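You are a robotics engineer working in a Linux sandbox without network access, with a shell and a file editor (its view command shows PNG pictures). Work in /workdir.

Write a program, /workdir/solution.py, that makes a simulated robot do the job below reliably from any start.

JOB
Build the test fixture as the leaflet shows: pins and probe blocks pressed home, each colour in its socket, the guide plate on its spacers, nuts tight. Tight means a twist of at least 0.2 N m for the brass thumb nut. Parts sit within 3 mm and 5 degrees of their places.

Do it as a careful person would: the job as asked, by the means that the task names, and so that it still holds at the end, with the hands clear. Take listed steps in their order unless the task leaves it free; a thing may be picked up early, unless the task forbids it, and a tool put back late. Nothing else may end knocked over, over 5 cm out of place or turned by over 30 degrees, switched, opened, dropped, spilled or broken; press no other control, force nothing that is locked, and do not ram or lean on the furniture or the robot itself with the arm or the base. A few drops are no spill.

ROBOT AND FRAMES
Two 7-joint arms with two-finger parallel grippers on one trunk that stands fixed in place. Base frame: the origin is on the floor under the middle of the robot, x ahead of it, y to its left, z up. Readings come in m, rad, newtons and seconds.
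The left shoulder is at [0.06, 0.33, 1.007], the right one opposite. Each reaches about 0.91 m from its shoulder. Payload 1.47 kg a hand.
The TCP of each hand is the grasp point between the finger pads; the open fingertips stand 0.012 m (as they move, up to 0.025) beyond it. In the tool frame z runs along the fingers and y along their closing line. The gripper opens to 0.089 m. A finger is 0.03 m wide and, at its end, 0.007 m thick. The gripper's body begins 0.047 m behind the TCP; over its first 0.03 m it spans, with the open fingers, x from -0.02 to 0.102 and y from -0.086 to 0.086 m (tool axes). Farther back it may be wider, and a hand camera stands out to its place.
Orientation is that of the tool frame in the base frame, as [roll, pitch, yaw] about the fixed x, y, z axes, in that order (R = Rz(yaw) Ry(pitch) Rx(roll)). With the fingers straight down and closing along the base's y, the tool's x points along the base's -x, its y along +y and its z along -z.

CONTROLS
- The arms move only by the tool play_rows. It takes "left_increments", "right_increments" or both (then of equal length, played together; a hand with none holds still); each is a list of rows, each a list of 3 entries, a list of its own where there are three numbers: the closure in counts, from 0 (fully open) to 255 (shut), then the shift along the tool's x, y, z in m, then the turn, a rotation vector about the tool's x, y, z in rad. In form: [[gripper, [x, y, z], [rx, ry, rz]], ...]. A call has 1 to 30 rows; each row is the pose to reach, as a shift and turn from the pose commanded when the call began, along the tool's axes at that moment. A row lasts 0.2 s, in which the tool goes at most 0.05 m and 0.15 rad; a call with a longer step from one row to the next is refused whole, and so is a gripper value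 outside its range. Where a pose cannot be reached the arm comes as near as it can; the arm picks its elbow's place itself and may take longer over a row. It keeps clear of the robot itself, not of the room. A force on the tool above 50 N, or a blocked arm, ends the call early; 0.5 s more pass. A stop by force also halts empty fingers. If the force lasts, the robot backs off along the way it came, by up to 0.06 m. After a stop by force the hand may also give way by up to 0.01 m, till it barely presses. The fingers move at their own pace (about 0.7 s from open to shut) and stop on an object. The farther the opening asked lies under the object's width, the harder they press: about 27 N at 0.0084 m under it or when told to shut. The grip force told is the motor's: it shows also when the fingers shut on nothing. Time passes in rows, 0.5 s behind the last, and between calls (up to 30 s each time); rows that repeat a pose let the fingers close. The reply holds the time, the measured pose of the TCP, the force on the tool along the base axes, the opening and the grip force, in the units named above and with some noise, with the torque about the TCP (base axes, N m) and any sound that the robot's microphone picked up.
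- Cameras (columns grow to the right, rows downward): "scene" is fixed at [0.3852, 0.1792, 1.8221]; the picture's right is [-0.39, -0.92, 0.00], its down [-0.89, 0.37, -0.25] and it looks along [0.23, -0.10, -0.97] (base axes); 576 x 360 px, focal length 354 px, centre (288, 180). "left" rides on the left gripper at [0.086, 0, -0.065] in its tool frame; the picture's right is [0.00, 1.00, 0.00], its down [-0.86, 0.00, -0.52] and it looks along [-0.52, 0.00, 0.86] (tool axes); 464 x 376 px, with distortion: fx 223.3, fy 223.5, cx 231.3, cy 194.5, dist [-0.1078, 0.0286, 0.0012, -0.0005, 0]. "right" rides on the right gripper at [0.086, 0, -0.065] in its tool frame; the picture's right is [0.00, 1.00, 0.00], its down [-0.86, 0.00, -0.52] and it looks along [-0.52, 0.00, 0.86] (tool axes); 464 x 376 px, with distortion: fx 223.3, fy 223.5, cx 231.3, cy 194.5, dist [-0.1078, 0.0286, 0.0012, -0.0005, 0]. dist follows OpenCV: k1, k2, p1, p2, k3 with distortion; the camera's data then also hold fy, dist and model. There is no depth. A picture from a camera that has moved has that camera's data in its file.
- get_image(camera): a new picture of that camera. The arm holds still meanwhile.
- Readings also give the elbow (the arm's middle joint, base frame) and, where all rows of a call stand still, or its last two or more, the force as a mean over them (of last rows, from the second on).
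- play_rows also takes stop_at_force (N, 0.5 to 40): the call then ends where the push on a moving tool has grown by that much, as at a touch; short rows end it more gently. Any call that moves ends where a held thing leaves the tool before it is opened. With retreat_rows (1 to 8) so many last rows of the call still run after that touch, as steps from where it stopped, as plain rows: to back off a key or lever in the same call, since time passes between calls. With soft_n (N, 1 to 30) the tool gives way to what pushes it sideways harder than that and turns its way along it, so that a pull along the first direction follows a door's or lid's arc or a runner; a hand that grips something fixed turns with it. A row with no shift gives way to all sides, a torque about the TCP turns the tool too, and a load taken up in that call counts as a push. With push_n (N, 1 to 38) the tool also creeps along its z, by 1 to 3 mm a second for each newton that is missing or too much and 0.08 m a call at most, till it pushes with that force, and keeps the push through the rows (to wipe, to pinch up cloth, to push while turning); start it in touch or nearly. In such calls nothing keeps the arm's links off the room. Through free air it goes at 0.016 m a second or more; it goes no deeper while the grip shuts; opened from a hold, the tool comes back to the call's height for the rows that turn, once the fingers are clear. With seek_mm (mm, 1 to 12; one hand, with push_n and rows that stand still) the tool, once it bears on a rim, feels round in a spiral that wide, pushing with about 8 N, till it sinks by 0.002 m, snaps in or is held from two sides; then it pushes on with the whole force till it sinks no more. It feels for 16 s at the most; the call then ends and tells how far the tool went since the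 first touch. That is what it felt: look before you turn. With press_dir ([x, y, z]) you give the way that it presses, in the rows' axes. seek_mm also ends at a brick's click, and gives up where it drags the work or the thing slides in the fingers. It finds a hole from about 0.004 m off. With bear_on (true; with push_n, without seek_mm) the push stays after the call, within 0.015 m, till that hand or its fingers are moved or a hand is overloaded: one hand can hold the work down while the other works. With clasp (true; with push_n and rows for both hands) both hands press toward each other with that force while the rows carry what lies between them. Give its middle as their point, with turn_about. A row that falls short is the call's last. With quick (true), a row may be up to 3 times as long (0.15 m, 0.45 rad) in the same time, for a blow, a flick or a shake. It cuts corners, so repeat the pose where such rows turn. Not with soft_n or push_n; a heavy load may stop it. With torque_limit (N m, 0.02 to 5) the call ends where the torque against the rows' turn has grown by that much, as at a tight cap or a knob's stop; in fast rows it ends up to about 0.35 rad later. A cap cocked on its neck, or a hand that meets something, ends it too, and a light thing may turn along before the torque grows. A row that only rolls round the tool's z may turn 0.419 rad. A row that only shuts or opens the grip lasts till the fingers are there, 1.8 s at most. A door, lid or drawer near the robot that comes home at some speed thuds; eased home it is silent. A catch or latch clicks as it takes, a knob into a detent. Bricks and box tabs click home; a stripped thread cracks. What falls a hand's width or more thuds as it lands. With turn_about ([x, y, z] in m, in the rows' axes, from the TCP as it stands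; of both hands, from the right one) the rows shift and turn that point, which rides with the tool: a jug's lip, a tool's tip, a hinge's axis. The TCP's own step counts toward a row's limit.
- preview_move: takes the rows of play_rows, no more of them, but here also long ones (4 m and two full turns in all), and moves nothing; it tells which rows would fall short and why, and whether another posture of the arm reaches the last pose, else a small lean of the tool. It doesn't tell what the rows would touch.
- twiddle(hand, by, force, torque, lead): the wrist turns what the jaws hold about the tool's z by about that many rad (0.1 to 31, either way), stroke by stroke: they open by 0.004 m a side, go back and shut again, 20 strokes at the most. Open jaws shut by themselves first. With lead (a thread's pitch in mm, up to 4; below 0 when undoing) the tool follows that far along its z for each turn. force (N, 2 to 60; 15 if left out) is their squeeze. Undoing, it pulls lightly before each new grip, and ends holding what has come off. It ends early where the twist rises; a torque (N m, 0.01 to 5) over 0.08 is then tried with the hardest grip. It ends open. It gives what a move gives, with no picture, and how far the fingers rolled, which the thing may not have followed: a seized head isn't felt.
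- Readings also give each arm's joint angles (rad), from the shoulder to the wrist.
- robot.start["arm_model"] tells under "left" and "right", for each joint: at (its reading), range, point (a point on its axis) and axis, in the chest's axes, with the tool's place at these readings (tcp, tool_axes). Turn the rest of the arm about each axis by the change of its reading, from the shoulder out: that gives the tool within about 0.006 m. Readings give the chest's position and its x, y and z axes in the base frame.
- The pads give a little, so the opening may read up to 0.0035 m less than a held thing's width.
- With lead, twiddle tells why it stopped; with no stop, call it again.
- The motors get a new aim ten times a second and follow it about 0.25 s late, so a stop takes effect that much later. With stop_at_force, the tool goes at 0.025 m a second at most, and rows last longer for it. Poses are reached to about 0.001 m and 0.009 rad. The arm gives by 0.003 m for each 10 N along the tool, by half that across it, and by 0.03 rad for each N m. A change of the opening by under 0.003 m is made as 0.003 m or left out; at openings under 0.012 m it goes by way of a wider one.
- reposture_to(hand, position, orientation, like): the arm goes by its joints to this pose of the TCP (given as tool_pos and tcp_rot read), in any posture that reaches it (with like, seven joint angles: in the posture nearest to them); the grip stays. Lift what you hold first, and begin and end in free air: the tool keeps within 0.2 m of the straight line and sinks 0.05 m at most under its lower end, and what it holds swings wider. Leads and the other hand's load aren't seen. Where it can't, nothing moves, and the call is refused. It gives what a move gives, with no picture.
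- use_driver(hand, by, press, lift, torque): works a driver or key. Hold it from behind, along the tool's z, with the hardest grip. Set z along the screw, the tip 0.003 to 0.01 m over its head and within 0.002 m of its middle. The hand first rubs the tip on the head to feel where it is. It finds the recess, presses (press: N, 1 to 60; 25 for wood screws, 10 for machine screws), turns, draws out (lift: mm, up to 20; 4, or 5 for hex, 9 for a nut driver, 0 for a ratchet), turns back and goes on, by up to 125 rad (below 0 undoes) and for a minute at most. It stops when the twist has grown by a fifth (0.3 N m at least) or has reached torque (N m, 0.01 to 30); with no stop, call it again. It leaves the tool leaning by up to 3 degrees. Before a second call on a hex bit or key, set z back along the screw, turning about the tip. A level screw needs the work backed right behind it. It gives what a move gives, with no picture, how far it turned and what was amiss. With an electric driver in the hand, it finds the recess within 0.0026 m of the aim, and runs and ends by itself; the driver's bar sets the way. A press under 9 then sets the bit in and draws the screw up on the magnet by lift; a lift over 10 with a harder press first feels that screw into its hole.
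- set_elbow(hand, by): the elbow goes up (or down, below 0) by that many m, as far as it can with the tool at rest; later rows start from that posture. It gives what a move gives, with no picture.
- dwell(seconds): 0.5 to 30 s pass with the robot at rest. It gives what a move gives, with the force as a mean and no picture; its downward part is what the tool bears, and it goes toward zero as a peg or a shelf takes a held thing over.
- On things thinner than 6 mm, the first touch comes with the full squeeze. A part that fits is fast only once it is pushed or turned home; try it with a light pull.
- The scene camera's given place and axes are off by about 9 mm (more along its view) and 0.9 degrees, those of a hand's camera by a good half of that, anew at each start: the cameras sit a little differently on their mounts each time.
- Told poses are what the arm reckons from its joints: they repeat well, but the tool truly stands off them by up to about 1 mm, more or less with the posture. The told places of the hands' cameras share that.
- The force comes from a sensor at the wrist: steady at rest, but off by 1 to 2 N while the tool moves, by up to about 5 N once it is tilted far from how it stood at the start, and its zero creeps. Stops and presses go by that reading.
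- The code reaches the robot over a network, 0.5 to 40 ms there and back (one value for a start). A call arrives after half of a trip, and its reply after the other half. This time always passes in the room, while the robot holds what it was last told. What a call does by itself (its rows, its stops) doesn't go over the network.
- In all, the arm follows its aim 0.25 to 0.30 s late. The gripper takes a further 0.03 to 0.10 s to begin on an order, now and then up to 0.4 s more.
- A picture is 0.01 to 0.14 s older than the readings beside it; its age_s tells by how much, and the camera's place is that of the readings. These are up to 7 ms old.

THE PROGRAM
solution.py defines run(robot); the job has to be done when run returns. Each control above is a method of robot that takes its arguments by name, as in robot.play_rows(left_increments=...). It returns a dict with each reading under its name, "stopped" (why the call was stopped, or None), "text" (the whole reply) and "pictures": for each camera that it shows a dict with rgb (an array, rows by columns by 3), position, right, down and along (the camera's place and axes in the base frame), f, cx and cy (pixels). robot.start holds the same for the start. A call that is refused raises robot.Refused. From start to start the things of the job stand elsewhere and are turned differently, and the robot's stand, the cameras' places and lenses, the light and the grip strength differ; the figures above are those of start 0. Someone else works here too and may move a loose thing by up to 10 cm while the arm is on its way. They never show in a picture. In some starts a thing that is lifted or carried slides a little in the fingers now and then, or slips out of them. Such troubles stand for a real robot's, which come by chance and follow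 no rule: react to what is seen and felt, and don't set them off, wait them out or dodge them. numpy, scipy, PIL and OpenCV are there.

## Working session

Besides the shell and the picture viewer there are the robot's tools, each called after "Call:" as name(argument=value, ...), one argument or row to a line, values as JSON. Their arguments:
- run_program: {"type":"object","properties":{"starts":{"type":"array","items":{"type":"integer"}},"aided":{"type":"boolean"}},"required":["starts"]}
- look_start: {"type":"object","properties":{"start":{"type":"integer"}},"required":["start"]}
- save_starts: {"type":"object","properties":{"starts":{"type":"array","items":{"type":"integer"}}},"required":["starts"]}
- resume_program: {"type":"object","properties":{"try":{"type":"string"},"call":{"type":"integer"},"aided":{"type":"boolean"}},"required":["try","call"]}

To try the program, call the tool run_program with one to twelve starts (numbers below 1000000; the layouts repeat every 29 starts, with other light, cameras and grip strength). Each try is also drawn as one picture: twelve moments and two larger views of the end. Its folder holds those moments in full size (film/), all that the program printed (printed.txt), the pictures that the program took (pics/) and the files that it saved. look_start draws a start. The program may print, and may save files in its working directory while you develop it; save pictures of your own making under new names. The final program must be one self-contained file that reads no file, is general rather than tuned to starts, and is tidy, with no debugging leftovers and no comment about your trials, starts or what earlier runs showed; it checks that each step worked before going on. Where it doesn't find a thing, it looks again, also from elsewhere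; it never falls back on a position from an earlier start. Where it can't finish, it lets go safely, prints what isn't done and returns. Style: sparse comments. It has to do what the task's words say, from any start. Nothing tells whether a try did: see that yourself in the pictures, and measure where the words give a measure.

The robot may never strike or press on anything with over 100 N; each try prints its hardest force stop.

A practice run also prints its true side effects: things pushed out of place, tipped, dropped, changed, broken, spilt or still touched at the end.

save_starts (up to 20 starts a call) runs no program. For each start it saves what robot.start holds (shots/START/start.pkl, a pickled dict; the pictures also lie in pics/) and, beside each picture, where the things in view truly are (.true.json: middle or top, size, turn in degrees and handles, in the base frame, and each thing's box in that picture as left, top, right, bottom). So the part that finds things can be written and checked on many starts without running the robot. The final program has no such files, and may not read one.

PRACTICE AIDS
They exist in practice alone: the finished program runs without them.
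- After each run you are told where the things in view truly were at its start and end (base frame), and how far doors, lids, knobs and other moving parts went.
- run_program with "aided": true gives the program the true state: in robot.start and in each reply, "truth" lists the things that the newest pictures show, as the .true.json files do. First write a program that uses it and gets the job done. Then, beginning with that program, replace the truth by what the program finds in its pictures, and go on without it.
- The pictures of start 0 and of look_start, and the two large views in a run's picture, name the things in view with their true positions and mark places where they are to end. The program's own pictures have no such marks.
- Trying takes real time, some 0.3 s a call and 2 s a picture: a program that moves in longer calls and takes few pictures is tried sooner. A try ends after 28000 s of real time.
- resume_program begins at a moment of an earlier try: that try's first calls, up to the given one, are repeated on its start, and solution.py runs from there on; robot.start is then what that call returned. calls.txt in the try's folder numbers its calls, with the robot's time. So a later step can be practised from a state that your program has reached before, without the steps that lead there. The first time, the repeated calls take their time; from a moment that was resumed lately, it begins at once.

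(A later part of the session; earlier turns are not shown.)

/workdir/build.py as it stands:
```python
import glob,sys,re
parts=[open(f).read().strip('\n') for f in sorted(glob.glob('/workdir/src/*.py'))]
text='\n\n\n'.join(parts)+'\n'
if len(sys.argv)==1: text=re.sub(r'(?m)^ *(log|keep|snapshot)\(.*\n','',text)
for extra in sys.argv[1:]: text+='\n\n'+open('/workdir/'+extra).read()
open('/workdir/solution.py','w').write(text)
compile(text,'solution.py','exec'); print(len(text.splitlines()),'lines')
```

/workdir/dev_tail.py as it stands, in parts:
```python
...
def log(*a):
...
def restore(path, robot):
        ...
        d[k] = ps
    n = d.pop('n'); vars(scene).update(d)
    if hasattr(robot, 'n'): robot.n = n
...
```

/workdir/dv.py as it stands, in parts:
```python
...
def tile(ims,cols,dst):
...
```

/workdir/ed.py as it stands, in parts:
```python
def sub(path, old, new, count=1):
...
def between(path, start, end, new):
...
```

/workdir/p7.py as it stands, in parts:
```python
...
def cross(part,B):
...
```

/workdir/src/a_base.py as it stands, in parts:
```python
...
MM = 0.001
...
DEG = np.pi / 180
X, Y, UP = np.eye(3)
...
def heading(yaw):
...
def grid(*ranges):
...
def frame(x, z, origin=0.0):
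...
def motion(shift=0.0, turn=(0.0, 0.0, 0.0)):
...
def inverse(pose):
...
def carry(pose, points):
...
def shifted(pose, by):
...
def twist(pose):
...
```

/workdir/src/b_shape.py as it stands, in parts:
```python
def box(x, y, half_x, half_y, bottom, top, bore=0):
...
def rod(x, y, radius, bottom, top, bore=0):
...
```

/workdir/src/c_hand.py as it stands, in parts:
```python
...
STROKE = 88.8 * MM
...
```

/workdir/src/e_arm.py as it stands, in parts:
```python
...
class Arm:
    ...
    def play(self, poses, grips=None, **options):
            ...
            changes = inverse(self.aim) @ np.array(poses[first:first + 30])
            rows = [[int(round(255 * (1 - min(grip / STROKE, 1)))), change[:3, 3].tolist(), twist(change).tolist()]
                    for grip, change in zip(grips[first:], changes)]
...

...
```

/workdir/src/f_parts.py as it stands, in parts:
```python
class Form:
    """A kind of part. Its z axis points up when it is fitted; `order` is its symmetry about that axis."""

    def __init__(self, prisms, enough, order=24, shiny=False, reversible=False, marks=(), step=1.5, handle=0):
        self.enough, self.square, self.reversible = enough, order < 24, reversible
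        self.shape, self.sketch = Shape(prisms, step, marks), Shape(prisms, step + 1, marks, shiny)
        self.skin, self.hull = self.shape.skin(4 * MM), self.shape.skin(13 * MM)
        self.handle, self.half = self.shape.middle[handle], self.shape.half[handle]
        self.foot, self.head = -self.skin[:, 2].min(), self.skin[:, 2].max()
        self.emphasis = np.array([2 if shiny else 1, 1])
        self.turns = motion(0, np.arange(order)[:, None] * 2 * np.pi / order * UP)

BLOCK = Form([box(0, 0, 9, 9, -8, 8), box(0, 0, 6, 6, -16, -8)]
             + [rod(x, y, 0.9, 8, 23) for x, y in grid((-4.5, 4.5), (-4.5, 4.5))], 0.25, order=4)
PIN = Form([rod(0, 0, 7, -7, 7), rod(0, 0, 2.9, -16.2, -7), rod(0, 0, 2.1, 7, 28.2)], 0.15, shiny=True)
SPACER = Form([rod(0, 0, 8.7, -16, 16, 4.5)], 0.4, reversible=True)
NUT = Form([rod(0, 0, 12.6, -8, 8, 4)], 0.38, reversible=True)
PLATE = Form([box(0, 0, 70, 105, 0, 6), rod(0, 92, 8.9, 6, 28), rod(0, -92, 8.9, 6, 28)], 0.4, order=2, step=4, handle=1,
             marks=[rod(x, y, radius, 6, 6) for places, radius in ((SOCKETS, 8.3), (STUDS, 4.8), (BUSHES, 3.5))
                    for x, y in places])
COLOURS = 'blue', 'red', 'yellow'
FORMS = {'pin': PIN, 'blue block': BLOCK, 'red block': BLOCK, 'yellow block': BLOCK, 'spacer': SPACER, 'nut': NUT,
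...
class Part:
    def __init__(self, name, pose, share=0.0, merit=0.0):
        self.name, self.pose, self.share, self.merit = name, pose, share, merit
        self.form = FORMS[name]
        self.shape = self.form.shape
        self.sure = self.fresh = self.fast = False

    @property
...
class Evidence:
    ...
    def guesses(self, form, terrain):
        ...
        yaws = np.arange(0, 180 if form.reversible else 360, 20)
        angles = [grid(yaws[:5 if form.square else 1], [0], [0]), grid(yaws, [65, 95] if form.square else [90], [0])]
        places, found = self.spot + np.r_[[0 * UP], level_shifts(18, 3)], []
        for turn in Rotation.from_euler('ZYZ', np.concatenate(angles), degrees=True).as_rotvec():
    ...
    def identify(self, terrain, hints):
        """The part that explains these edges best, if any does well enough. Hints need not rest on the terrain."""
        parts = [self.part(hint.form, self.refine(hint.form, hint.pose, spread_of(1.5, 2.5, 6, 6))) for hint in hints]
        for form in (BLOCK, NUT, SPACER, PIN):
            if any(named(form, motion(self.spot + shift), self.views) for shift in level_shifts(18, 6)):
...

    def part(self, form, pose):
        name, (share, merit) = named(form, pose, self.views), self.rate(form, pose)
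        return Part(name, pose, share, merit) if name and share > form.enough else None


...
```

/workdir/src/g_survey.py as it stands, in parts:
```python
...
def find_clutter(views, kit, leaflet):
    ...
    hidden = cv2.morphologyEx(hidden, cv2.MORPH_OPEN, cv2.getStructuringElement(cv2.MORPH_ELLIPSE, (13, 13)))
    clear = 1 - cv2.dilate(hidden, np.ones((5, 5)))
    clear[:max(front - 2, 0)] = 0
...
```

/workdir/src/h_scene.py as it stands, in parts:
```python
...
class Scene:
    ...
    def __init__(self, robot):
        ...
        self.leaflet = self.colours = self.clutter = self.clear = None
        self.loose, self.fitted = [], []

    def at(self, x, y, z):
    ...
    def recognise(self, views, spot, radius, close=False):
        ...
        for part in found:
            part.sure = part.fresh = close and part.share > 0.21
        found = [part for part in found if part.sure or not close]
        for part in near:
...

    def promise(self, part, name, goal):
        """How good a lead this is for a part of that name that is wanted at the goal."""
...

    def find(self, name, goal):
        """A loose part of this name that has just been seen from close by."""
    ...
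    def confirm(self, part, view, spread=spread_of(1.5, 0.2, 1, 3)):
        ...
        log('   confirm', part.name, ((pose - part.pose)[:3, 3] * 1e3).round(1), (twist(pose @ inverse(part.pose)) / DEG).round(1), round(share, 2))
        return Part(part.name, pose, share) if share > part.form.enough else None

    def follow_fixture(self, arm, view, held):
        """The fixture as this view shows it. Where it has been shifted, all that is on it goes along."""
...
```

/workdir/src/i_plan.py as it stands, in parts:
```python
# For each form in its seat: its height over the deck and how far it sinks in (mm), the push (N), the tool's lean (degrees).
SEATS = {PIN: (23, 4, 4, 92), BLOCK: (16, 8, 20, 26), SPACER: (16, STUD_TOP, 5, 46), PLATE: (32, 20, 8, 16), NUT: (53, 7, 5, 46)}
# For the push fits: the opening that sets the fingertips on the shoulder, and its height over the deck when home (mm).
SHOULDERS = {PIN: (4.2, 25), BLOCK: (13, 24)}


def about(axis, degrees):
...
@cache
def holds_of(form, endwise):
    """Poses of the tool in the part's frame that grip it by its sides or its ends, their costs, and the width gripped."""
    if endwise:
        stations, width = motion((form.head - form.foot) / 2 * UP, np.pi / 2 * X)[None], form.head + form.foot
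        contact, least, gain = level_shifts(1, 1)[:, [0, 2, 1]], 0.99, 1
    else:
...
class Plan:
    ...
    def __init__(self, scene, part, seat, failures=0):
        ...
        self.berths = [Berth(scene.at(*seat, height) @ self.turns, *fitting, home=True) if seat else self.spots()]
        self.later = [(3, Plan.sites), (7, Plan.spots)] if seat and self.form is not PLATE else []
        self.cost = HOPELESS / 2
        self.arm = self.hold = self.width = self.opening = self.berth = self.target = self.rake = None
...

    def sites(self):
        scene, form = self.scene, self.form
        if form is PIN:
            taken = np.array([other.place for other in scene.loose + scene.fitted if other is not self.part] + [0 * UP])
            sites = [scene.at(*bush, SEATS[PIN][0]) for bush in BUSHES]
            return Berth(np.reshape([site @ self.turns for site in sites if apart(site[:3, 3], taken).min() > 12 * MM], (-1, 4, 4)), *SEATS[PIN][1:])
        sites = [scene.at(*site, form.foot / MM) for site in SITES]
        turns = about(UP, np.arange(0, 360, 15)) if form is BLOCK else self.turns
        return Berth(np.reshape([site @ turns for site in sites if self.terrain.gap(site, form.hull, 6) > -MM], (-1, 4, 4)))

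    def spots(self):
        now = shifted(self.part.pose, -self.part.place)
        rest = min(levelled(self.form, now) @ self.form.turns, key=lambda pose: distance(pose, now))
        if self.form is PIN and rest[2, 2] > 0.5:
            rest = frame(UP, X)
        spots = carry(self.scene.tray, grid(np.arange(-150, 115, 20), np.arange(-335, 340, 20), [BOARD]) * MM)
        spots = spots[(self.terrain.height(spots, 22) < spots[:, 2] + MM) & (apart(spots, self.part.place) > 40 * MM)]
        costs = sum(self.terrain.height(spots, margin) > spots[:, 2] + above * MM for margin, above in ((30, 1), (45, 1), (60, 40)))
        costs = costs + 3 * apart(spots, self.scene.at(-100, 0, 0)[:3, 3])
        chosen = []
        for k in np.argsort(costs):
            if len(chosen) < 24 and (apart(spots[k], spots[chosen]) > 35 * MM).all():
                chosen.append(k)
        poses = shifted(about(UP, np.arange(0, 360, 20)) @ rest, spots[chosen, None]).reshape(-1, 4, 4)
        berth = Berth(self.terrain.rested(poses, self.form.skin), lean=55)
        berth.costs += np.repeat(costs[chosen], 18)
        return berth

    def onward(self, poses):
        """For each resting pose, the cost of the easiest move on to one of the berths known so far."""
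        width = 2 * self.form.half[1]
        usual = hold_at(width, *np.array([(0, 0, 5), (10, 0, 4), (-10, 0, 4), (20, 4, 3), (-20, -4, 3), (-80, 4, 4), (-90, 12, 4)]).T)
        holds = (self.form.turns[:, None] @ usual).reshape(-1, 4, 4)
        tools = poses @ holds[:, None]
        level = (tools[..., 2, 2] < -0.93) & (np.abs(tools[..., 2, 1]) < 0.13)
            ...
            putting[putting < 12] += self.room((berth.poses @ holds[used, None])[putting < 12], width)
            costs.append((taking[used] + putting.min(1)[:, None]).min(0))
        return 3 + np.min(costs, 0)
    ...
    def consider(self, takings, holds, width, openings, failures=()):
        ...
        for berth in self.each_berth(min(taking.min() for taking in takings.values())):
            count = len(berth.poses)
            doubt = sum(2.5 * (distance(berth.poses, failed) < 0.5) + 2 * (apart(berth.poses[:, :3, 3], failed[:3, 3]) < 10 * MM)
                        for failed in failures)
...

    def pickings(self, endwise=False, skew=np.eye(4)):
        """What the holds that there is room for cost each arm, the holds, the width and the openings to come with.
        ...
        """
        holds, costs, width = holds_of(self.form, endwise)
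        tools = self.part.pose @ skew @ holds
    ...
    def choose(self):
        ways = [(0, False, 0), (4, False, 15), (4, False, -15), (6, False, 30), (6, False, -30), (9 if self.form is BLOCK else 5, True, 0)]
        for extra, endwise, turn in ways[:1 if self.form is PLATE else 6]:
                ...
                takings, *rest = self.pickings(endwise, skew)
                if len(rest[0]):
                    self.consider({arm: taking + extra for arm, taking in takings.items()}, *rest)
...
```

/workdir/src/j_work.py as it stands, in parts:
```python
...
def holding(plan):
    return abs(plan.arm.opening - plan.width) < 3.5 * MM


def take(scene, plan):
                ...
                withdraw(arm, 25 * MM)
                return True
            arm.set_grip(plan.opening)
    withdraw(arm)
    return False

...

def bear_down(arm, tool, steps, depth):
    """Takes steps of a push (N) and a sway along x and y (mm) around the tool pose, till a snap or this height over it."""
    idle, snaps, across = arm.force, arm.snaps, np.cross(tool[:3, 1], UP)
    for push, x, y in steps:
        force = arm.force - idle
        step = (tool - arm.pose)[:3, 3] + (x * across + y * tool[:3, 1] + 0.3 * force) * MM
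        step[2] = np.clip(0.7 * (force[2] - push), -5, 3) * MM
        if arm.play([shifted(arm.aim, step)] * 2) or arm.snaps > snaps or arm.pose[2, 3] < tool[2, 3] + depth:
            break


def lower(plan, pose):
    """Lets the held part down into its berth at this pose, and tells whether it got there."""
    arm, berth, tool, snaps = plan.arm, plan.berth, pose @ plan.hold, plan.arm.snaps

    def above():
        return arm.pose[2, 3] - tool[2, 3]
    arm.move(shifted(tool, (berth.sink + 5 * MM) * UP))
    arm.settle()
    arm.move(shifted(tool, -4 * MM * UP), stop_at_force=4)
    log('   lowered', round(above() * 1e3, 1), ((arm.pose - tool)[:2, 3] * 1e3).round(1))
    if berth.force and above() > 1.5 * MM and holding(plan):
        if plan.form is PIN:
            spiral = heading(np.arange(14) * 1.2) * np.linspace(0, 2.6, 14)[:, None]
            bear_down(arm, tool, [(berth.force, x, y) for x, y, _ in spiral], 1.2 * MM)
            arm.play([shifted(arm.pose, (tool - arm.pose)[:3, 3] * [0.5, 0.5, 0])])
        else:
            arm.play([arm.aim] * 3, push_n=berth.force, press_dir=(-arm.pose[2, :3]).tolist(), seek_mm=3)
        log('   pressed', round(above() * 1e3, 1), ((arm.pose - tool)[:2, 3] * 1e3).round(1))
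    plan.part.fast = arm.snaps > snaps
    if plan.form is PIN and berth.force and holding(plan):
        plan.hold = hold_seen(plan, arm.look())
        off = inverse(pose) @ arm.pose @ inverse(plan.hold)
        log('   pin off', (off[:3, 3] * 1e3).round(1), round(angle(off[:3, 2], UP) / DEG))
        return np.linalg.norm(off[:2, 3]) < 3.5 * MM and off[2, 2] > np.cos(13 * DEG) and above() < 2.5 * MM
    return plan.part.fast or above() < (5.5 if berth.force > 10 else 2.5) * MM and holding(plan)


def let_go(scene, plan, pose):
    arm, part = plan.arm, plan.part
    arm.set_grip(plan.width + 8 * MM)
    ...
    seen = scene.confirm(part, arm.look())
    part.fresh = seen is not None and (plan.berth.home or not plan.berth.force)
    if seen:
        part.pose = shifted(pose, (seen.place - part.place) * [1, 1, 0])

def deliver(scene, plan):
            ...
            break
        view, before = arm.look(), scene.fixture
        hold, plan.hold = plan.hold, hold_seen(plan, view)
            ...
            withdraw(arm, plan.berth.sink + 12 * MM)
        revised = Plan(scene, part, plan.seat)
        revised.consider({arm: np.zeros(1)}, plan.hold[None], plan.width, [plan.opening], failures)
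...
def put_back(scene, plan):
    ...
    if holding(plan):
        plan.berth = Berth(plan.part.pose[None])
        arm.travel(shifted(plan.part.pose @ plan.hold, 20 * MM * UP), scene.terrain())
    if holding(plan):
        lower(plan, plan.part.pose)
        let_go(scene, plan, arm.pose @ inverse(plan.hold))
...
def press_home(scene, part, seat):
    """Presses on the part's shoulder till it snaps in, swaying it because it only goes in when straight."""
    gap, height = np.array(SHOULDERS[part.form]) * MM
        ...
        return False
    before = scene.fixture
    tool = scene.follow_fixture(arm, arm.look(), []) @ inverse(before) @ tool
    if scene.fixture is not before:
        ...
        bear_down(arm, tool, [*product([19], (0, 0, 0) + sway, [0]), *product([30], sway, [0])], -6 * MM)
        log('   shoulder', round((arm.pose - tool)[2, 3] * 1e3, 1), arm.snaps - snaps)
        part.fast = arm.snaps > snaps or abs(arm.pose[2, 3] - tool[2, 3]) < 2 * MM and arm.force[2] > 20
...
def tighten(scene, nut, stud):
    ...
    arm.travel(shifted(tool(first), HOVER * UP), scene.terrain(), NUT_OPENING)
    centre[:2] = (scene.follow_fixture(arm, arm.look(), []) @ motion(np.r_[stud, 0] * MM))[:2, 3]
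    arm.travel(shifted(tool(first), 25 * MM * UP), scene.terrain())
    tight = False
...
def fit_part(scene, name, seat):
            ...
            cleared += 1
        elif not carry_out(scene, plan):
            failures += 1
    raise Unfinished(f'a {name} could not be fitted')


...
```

View /workdir/v/a.png

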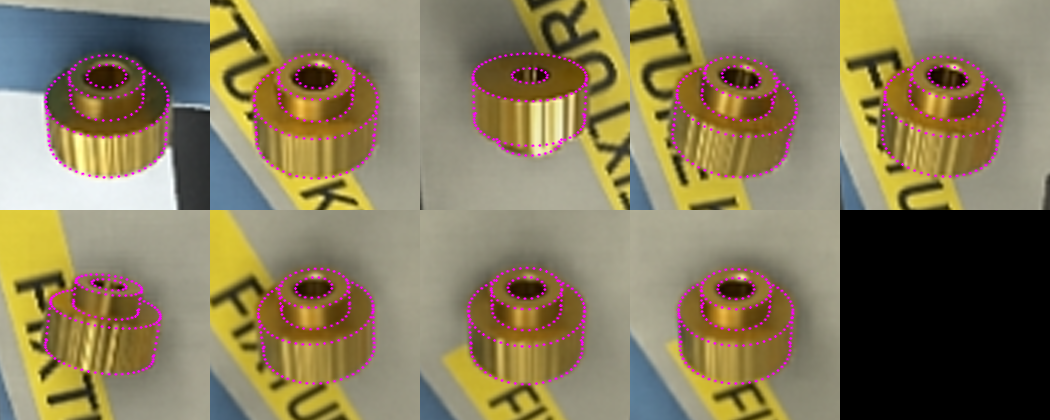

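```bash
cd /workdir && cat ed.py && cat > e1.py <<'EOF'
from ed import *
# --- parts
sub('f_parts','''    """A kind of part. Its z axis points up when it is fitted; `order` is its symmetry about that axis."""

    def __init__(self, prisms, enough, order=24, shiny=False, reversible=False, marks=(), step=1.5, handle=0):
        self.enough, self.square, self.reversible = enough, order < 24, reversible
''','''    """A kind of part. Its z axis points up when it is fitted; `order` is its symmetry about that axis.

    `enough` is the share of its edges that a picture must confirm, `tilts` are the angles at which it may rest.
    """

    def __init__(self, prisms, enough, tilts, order=24, shiny=False, reversible=False, marks=(), step=1.5, handle=0):
        self.enough, self.tilts, self.square, self.reversible = enough, tilts, order < 24, reversible
        self.still_there = max(0.2, 0.72 * enough)
''')
between('f_parts','BLOCK = Form(','COLOURS =','''BLOCK = Form([box(0, 0, 9, 9, -8, 8), box(0, 0, 6, 6, -16, -8)]
             + [rod(x, y, 0.9, 8, 23) for x, y in grid((-4.5, 4.5), (-4.5, 4.5))], 0.25, (0, 65, 95), order=4)
PIN = Form([rod(0, 0, 7, -7, 7), rod(0, 0, 2.9, -16.2, -7), rod(0, 0, 2.1, 7, 28.2)], 0.15, (0, 90), shiny=True)
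SPACER = Form([rod(0, 0, 8.7, -16, 16, 4.5)], 0.4, (0, 90), reversible=True)
NUT = Form([rod(0, 0, 12.6, -3, 8, 4), rod(0, 0, 8, -8, -3, 4.2)], 0.38, (0, 47, 90, 180))
PLATE = Form([box(0, 0, 70, 105, 0, 6), rod(0, 92, 8.9, 6, 28), rod(0, -92, 8.9, 6, 28)], 0.4, (0,), order=2,
             step=4, handle=1, marks=[rod(x, y, radius, 6, 6) for x, y, radius in
                                      [(*p, 8.3) for p in SOCKETS] + [(*p, 4.8) for p in STUDS] + [(*p, 3.5) for p in BUSHES]])
''')
sub('f_parts','''        angles = [grid(yaws[:5 if form.square else 1], [0], [0]), grid(yaws, [65, 95] if form.square else [90], [0])]
''','''        angles = [grid(yaws if tilt % 180 else yaws[:5 if form.square else 1], [tilt], [0]) for tilt in form.tilts]
''')
sub('f_parts','''        parts = [self.part(hint.form, self.refine(hint.form, hint.pose, spread_of(1.5, 2.5, 6, 6))) for hint in hints]
''','''        parts = [self.part(hint.form, self.refine(hint.form, hint.pose, spread_of(1.5, 2.5, 6, 6)), True) for hint in hints]
''')
sub('f_parts','''    def part(self, form, pose):
        name, (share, merit) = named(form, pose, self.views), self.rate(form, pose)
        return Part(name, pose, share, merit) if name and share > form.enough else None
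''','''    def part(self, form, pose, known=False):
        name, (share, merit) = named(form, pose, self.views), self.rate(form, pose)
        plausible = name and share > (form.still_there if known else form.enough)
        return Part(name, pose, share, merit, known) if plausible else None
''')
sub('f_parts','''    def __init__(self, name, pose, share=0.0, merit=0.0):
        self.name, self.pose, self.share, self.merit = name, pose, share, merit
        self.form = FORMS[name]
        self.shape = self.form.shape
        self.sure = self.fresh = self.fast = False
''','''    """A part is `sure` once seen from close by, `fresh` till a hand moves things again, and `fast` when snapped in."""

    def __init__(self, name, pose, share=0.0, merit=0.0, sure=False):
        self.name, self.pose, self.share, self.merit, self.sure = name, pose, share, merit, sure
        self.form = FORMS[name]
        self.shape = self.form.shape
        self.fresh = self.fast = False
''')
# --- scene
sub('h_scene','''        self.loose, self.fitted = [], []
''','''        self.loose, self.fitted, self.mishaps = [], [], []
''')
sub('h_scene','''            part.sure = part.fresh = close and part.share > 0.21
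''','''            clearly = part.share > part.form.enough + 0.06 + 0.1 * (self.astray(part) > 0)
            part.sure = part.fresh = close and (part.sure or clearly)
''')
between('h_scene','    def promise(','    def find(','''    def astray(self, part):
        """How far the part lies beyond the tray's surroundings."""
        outside = np.abs(carry(inverse(self.tray), part.place)[0] - TRAY.middle[0]) - TRAY.half[0]
        return max(outside[:2].max() - 30 * MM, 0)

    def promise(self, part, name, goal):
        """How good a lead this is for a part of that name that is wanted at the goal."""
        likely = min(part.share / part.form.enough, 1.5) / 4 + 0.2 * part.sure - 4 * self.astray(part)
        trouble = sum(apart(part.place, place) < 12 * MM for place in self.mishaps)
        return (part.name == name) * (1 + part.fresh - 0.6 * apart(part.place, goal) - 0.35 * trouble) + likely

''')
sub('h_scene','share) if share > part.form.enough else None','share) if share > part.form.still_there else None')
between('h_scene','    def follow_fixture(',None,'''    def follow_fixture(self, arm, view, held=()):
        """Moves the fixture, which stands loose, and all that is on it to where the view shows it; returns the change."""
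        bodies = [*self.bodies(), *held]
        seen = fit(FIXTURE, self.fixture, [view], (6, 4, 2, 1), spread_of(2, 0.4, 0, 0.7), bodies)
        share, length = agreement(FIXTURE, seen, [view], bodies)
        log('   fixture', ((seen - self.fixture)[:3, 3] * 1e3).round(1), (twist(seen) / DEG).round(2), round(share, 2), round(length))
        if length > 800 and share < 0.3:
            view = self.look_at([arm], self.fixture[:3, 3], 0.28, aside=0.3)[1]
            seen = locate(FIXTURE, self.fixture, view, 110, 20, 5)
            share, length = agreement(FIXTURE, seen, [view], self.bodies()[2:])
        if length < 800 or share < 0.3:
            return np.eye(4)
        change = shifted(seen, (self.fixture - seen)[2, 3] * UP) @ inverse(self.fixture)
        for part in self.fitted + [part for part in self.loose if part.place[2] > self.fixture[2, 3]]:
            part.pose = change @ part.pose
        self.fixture = change @ self.fixture
        return change
''')
sub('g_survey','clear = 1 - cv2.dilate(hidden, np.ones((5, 5)))','clear = 1 - cv2.dilate(hidden, np.ones((9, 9))) | cells_of(TRAY, kit)')
sub('e_arm','255 * (1 - min(grip / STROKE, 1))','255 * (1 - np.clip(grip / STROKE, 0, 1))')
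# --- plan
sub('i_plan','''SEATS = {PIN: (23, 4, 4, 92), BLOCK: (16, 8, 20, 26), SPACER: (16, STUD_TOP, 5, 46), PLATE: (32, 20, 8, 16), NUT: (53, 7, 5, 46)}
''','''SEATS = {PIN: (18, 9, 4, 92), BLOCK: (16, 8, 20, 26), SPACER: (16, STUD_TOP, 5, 46), PLATE: (32, 20, 8, 16), NUT: (53, 7, 5, 92)}
''')
sub('i_plan','''SHOULDERS = {PIN: (4.2, 25), BLOCK: (13, 24)}
''','''SHOULDERS = {PIN: (4.2, 25), BLOCK: (13, 24)}
SHANK = 4.2 * MM
''')
sub('i_plan','''@cache
def holds_of(form, endwise):
    """Poses of the tool in the part's frame that grip it by its sides or its ends, their costs, and the width gripped."""
    if endwise:
''','''def shank_holds(pitch, past):
    """Holds on a pin's shank with the fingers' corner just over its shoulder, on which it bears if the pin slips."""
    holds = hold_at(SHANK, -pitch, 15 + 0 * pitch, 0 * pitch)
    return shifted(holds, np.multiply.outer(-past * np.cos(2 * pitch * DEG), X) * MM + 9.5 * MM * UP)


@cache
def holds_of(form, by):
    """Poses of the tool in the part's frame that grip it by its sides, ends or shank, their costs and the width gripped."""
    if by == 'shank':
        pitch, past = grid((0, 15, 30, 45, 60, 70, 75, 80, 83, 86, 90), np.arange(0.5, 5, 1)).T
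        costs = 0.3 * (3.5 - past).clip(0)
        return (form.turns[:, None] @ shank_holds(pitch, past)).reshape(-1, 4, 4), np.tile(costs, len(form.turns)), SHANK
    if by == 'ends':
''')
sub('i_plan','''        self.later = [(3, Plan.sites), (7, Plan.spots)] if seat and self.form is not PLATE else []
''','''        self.later = [(3, Plan.sites), (7, Plan.spots)][self.form is PIN:] if seat and self.form is not PLATE else []
''')
between('i_plan','    def sites(self):','    def onward(','''    def sites(self):
        sites = [self.scene.at(*site, self.form.foot / MM) for site in SITES]
        turns = about(UP, np.arange(0, 360, 15)) if self.form is BLOCK else self.turns
        free = [site @ turns for site in sites if self.terrain.gap(site, self.form.hull, 6) > -MM]
        return Berth(np.reshape(free, (-1, 4, 4)))

    def spots(self):
        now = shifted(self.part.pose, -self.part.place)
        rest = min(levelled(self.form, now) @ self.form.turns, key=lambda pose: distance(pose, now))
        rests = np.array({PIN: [frame(UP, X)], NUT: [np.eye(4), frame(UP, X)]}.get(self.form, [rest]))
        rests = shifted(rests, -carry(rests, self.form.skin)[..., 2].min(1)[:, None] * UP)
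        spots = carry(self.scene.tray, grid(np.arange(-140, 115, 20), np.arange(-335, 340, 20), [BOARD]) * MM)
        spots = spots[(self.terrain.height(spots, 22) < spots[:, 2] + MM) & (apart(spots, self.part.place) > 40 * MM)]
        costs = sum(self.terrain.height(spots, margin) > spots[:, 2] + above * MM for margin, above in ((30, 1), (45, 1), (60, 40)))
        costs = costs + 3 * apart(spots, self.scene.at(-100, 0, 0)[:3, 3])
        chosen = []
        for k in np.argsort(costs):
            if len(chosen) < 24 // len(rests) and (apart(spots[k], spots[chosen]) > 35 * MM).all():
                chosen.append(k)
        spot, yaw, rest = grid(chosen, np.arange(0, 360, 20), range(len(rests))).astype(int).T
        poses = shifted(about(UP, yaw) @ rests[rest], spots[spot])
        free = self.terrain.gap(poses, self.form.hull, 6) > -MM
        berth = Berth(poses[free], lean=55)
        berth.costs += (costs[spot] + 2 * rest)[free]
        return berth

''')
between('i_plan','''        width = 2 * self.form.half[1]
        usual =''','        tools = poses @ holds[:, None]','''        if self.form is PIN:
            width, usual = SHANK, shank_holds(np.array([80, 86, 90]), np.array([0.5, 2.5, 3.5]))
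        else:
            usual = (0, 0, 5), (10, 0, 4), (-10, 0, 4), (20, 4, 3), (-20, -4, 3), (-80, 4, 4), (-90, 12, 4)
            width = 2 * self.form.half[1]
            usual = hold_at(width, *np.transpose(usual))
        holds = (self.form.turns[:, None] @ usual).reshape(-1, 4, 4)
''')
sub('i_plan','putting.min(1)[:, None]).min(0))','putting.min(1)[:, None]).min(0, initial=HOPELESS))')
sub('i_plan','''            count = len(berth.poses)
''','''            if berth.home and self.form is PIN and width > SHANK:
                continue
            count = len(berth.poses)
''')
sub('i_plan','def pickings(self, endwise=False, skew=np.eye(4)):',"def pickings(self, by='sides', skew=np.eye(4)):")
sub('i_plan','holds_of(self.form, endwise)','holds_of(self.form, by)')
between('i_plan','        ways = [(0, False, 0)','                if len(rest[0]):','''        grips = ['shank'] * (self.form is PIN) + ['sides']
        ways = [(extra, by, turn) for extra, turn in ((0, 0), (4, 15), (4, -15), (6, 30), (6, -30)) for by in grips]
        ways = ways[:1] if self.form is PLATE else ways + [(9 if self.form is BLOCK else 5, 'ends', 0)]
        for extra, by, turn in ways:
            skew, best = about(self.part.pose[2, :3], turn), self.cost
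            if extra + 3 < self.cost and self.terrain.gap(self.part.pose @ skew, self.form.skin, 0) > -3 * MM - (turn == 0):
                takings, *rest = self.pickings(by, skew)
''')
# --- work
sub('j_work','''    return abs(plan.arm.opening - plan.width) < 3.5 * MM
''','''    return abs(plan.arm.opening - plan.width) < min(3.5 * MM, plan.width / 2)
''')
sub('j_work','''                return True
            arm.set_grip(plan.opening)
''','''                return True
            part.sure = False
            arm.set_grip(plan.opening)
''')
between('j_work','def bear_down(','def let_go(','''def bear_down(arm, tool, steps, depth):
    """Takes steps of a push (N) and a sway along x and y (mm) around the tool pose, till a snap or this height over it."""
    idle, snaps, across = arm.force, arm.snaps, np.cross(tool[:3, 1], UP)
    for push, x, y in steps:
        force = arm.force - idle
        step = (tool - arm.pose)[:3, 3] + (x * across + y * tool[:3, 1] + 0.3 * force) * MM
        step[2] = np.clip(0.7 * (force[2] - push), -5, 3) * MM
        aim = nudged(arm.aim, np.r_[step, 0.7 * twist(tool @ inverse(arm.pose))])
        if arm.play([aim] * 2) or arm.snaps > snaps or arm.pose[2, 3] < tool[2, 3] + depth:
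            break
        log('      lean', (twist(arm.pose @ inverse(tool)) / DEG).round(1))


def press(arm, tool):
    """Pushes towards the tool pose till something snaps in, swaying because it only does so when straight."""
    sway = 0, 0, 1.5, 3, 0, -1.5, -3, 0
    bear_down(arm, tool, [*product([19], (0, 0, 0) + sway, [0]), *product([30], sway, [0])], -8 * MM)


def lower(plan):
    """Lets the held part down into its berth, and tells whether it got there."""
    arm, berth, tool, snaps = plan.arm, plan.berth, plan.target @ plan.hold, plan.arm.snaps

    def above():
        return (arm.pose - tool)[2, 3] / MM

    def beneath():
        return shifted(tool, (arm.pose - tool)[:3, 3] * [1, 1, 0])
    arm.move(shifted(tool, (berth.sink + 5 * MM) * UP))
    arm.settle()
    arm.move(shifted(tool, -6 * MM * UP), stop_at_force=4)
    log('   lowered', round(above(), 1), ((arm.pose - tool)[:2, 3] * 1e3).round(1))
    if not berth.home:
        return above() < 6 and holding(plan)
    if plan.form is PIN:
        if above() > 7:
            spiral = heading(np.arange(14) * 1.2) * np.linspace(0, 2.6, 14)[:, None]
            bear_down(arm, tool, [(berth.force, x, y) for x, y, _ in spiral], 6.3 * MM)
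            log('   felt', round(above(), 1), ((arm.pose - tool)[:2, 3] * 1e3).round(1))
        if above() < 8.5 and holding(plan):
            press(arm, beneath())
        arm.play([shifted(arm.pose, MM * UP)] * 2)
    elif above() > max(3, berth.sink / MM - 8) and holding(plan):
        arm.play([arm.aim] * 3, push_n=berth.force, press_dir=(-arm.pose[2, :3]).tolist(), seek_mm=3)
    for _ in range(4):
        if 3 < above() < berth.sink / MM - 9 and holding(plan):
            arm.move(shifted(beneath(), -4 * MM * UP), stop_at_force=6)
    log('   pressed', round(above(), 1), ((arm.pose - tool)[:2, 3] * 1e3).round(1), arm.snaps - snaps)
    plan.part.fast = arm.snaps > snaps
    return plan.part.fast or above() < {PIN: 1, BLOCK: 5.5}.get(plan.form, 3) and holding(plan)


''')
sub('j_work','''    part.fresh = seen is not None and (plan.berth.home or not plan.berth.force)
    if seen:
''','''    part.fresh = part.fast or seen is not None
    if seen and not part.fast:
''')
between('j_work','        view, before = arm.look(), scene.fixture','        revised = Plan(','''        view, planned, change = arm.look(), plan.target @ plan.hold, np.eye(4)
        plan.hold = hold_seen(plan, view)
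        arm.load = carry(inverse(plan.hold), part.form.hull)
        if plan.target[2, 3] > scene.fixture[2, 3]:
            change = scene.follow_fixture(arm, view, [(part.shape, arm.pose @ inverse(plan.hold))])
        plan.target = change @ plan.target
        tool = plan.target @ plan.hold
        if arrived and distance(arm.aim, view.carrier) < 0.5 > distance(planned, tool) and apart(planned.T[3], tool.T[3]) < 6 * MM:
            if lower(plan):
                let_go(scene, plan, plan.target)
                return True
            if not holding(plan):
                break
            failures.append(plan.target)
            withdraw(arm, plan.berth.sink + 12 * MM)
''')
sub('j_work','''        plan.berth = Berth(plan.part.pose[None])
''','''        plan.berth, plan.target = Berth(plan.part.pose[None]), plan.part.pose
''')
sub('j_work','        lower(plan, plan.part.pose)','        lower(plan)')
sub('j_work','''    """Presses on the part's shoulder till it snaps in, swaying it because it only goes in when straight."""''','''    """Presses on the shoulder of a part that stands loose in its seat, and tells whether it is now home."""''')
between('j_work','''    before = scene.fixture
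    tool = scene.follow_fixture(arm, arm.look(), [])''','        log(\'   shoulder\'','''    tool = scene.follow_fixture(arm, arm.look()) @ tool
    if apart(tool.T[3], arm.pose.T[3]) > 6 * MM:
        return False
    arm.move(shifted(tool, 25 * MM * UP))
    if not arm.move(shifted(tool, 8 * MM * UP), stop_at_force=4) and arm.settle():
        arm.set_grip(0 if part.form is PIN else gap)
        press(arm, tool)
''')
sub('j_work','''    centre[:2] = (scene.follow_fixture(arm, arm.look(), []) @ motion(np.r_[stud, 0] * MM))[:2, 3]
''','''    scene.follow_fixture(arm, arm.look())
    centre[:2] = scene.at(*stud, 0)[:2, 3]
''')
sub('j_work','''        elif not carry_out(scene, plan):
            failures += 1
''','''        elif not carry_out(scene, plan):
            scene.mishaps += [part.place] * (plan.rake is None)
            failures += 1
''')
EOF
python3 e1.py && sed -i "s/    n = d.pop('n'); vars(scene).update(d)/    n = d.pop('n'); vars(scene).update(d); scene.mishaps = []/" dev_tail.py && python3 build.py dev_tail.py dev_full.py
```

```text
def sub(path, old, new, count=1):
    path='/workdir/src/'+path+'.py' if '.' not in path else path
    s=open(path).read(); assert s.count(old)>=1, (path, old); assert count==0 or s.count(old)==count, (path, 'count', s.count(old), old); open(path,'w').write(s.replace(old,new))
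def between(path, start, end, new):
    path='/workdir/src/'+path+'.py' if '.' not in path else path
    s=open(path).read(); i=s.index(start); j=s.index(end,i) if end else len(s); open(path,'w').write(s[:i]+new+s[j:])
1897 lines
```

```bash
cd /workdir && wc -l src/*.py && cat cfg.json
```

```text
   76 src/a_base.py
   75 src/b_shape.py
   45 src/c_hand.py
  184 src/d_view.py
  273 src/e_arm.py
  180 src/f_parts.py
  122 src/g_survey.py
  225 src/h_scene.py
  248 src/i_plan.py
  350 src/j_work.py
   24 src/k_run.py
 1802 total
{}
```

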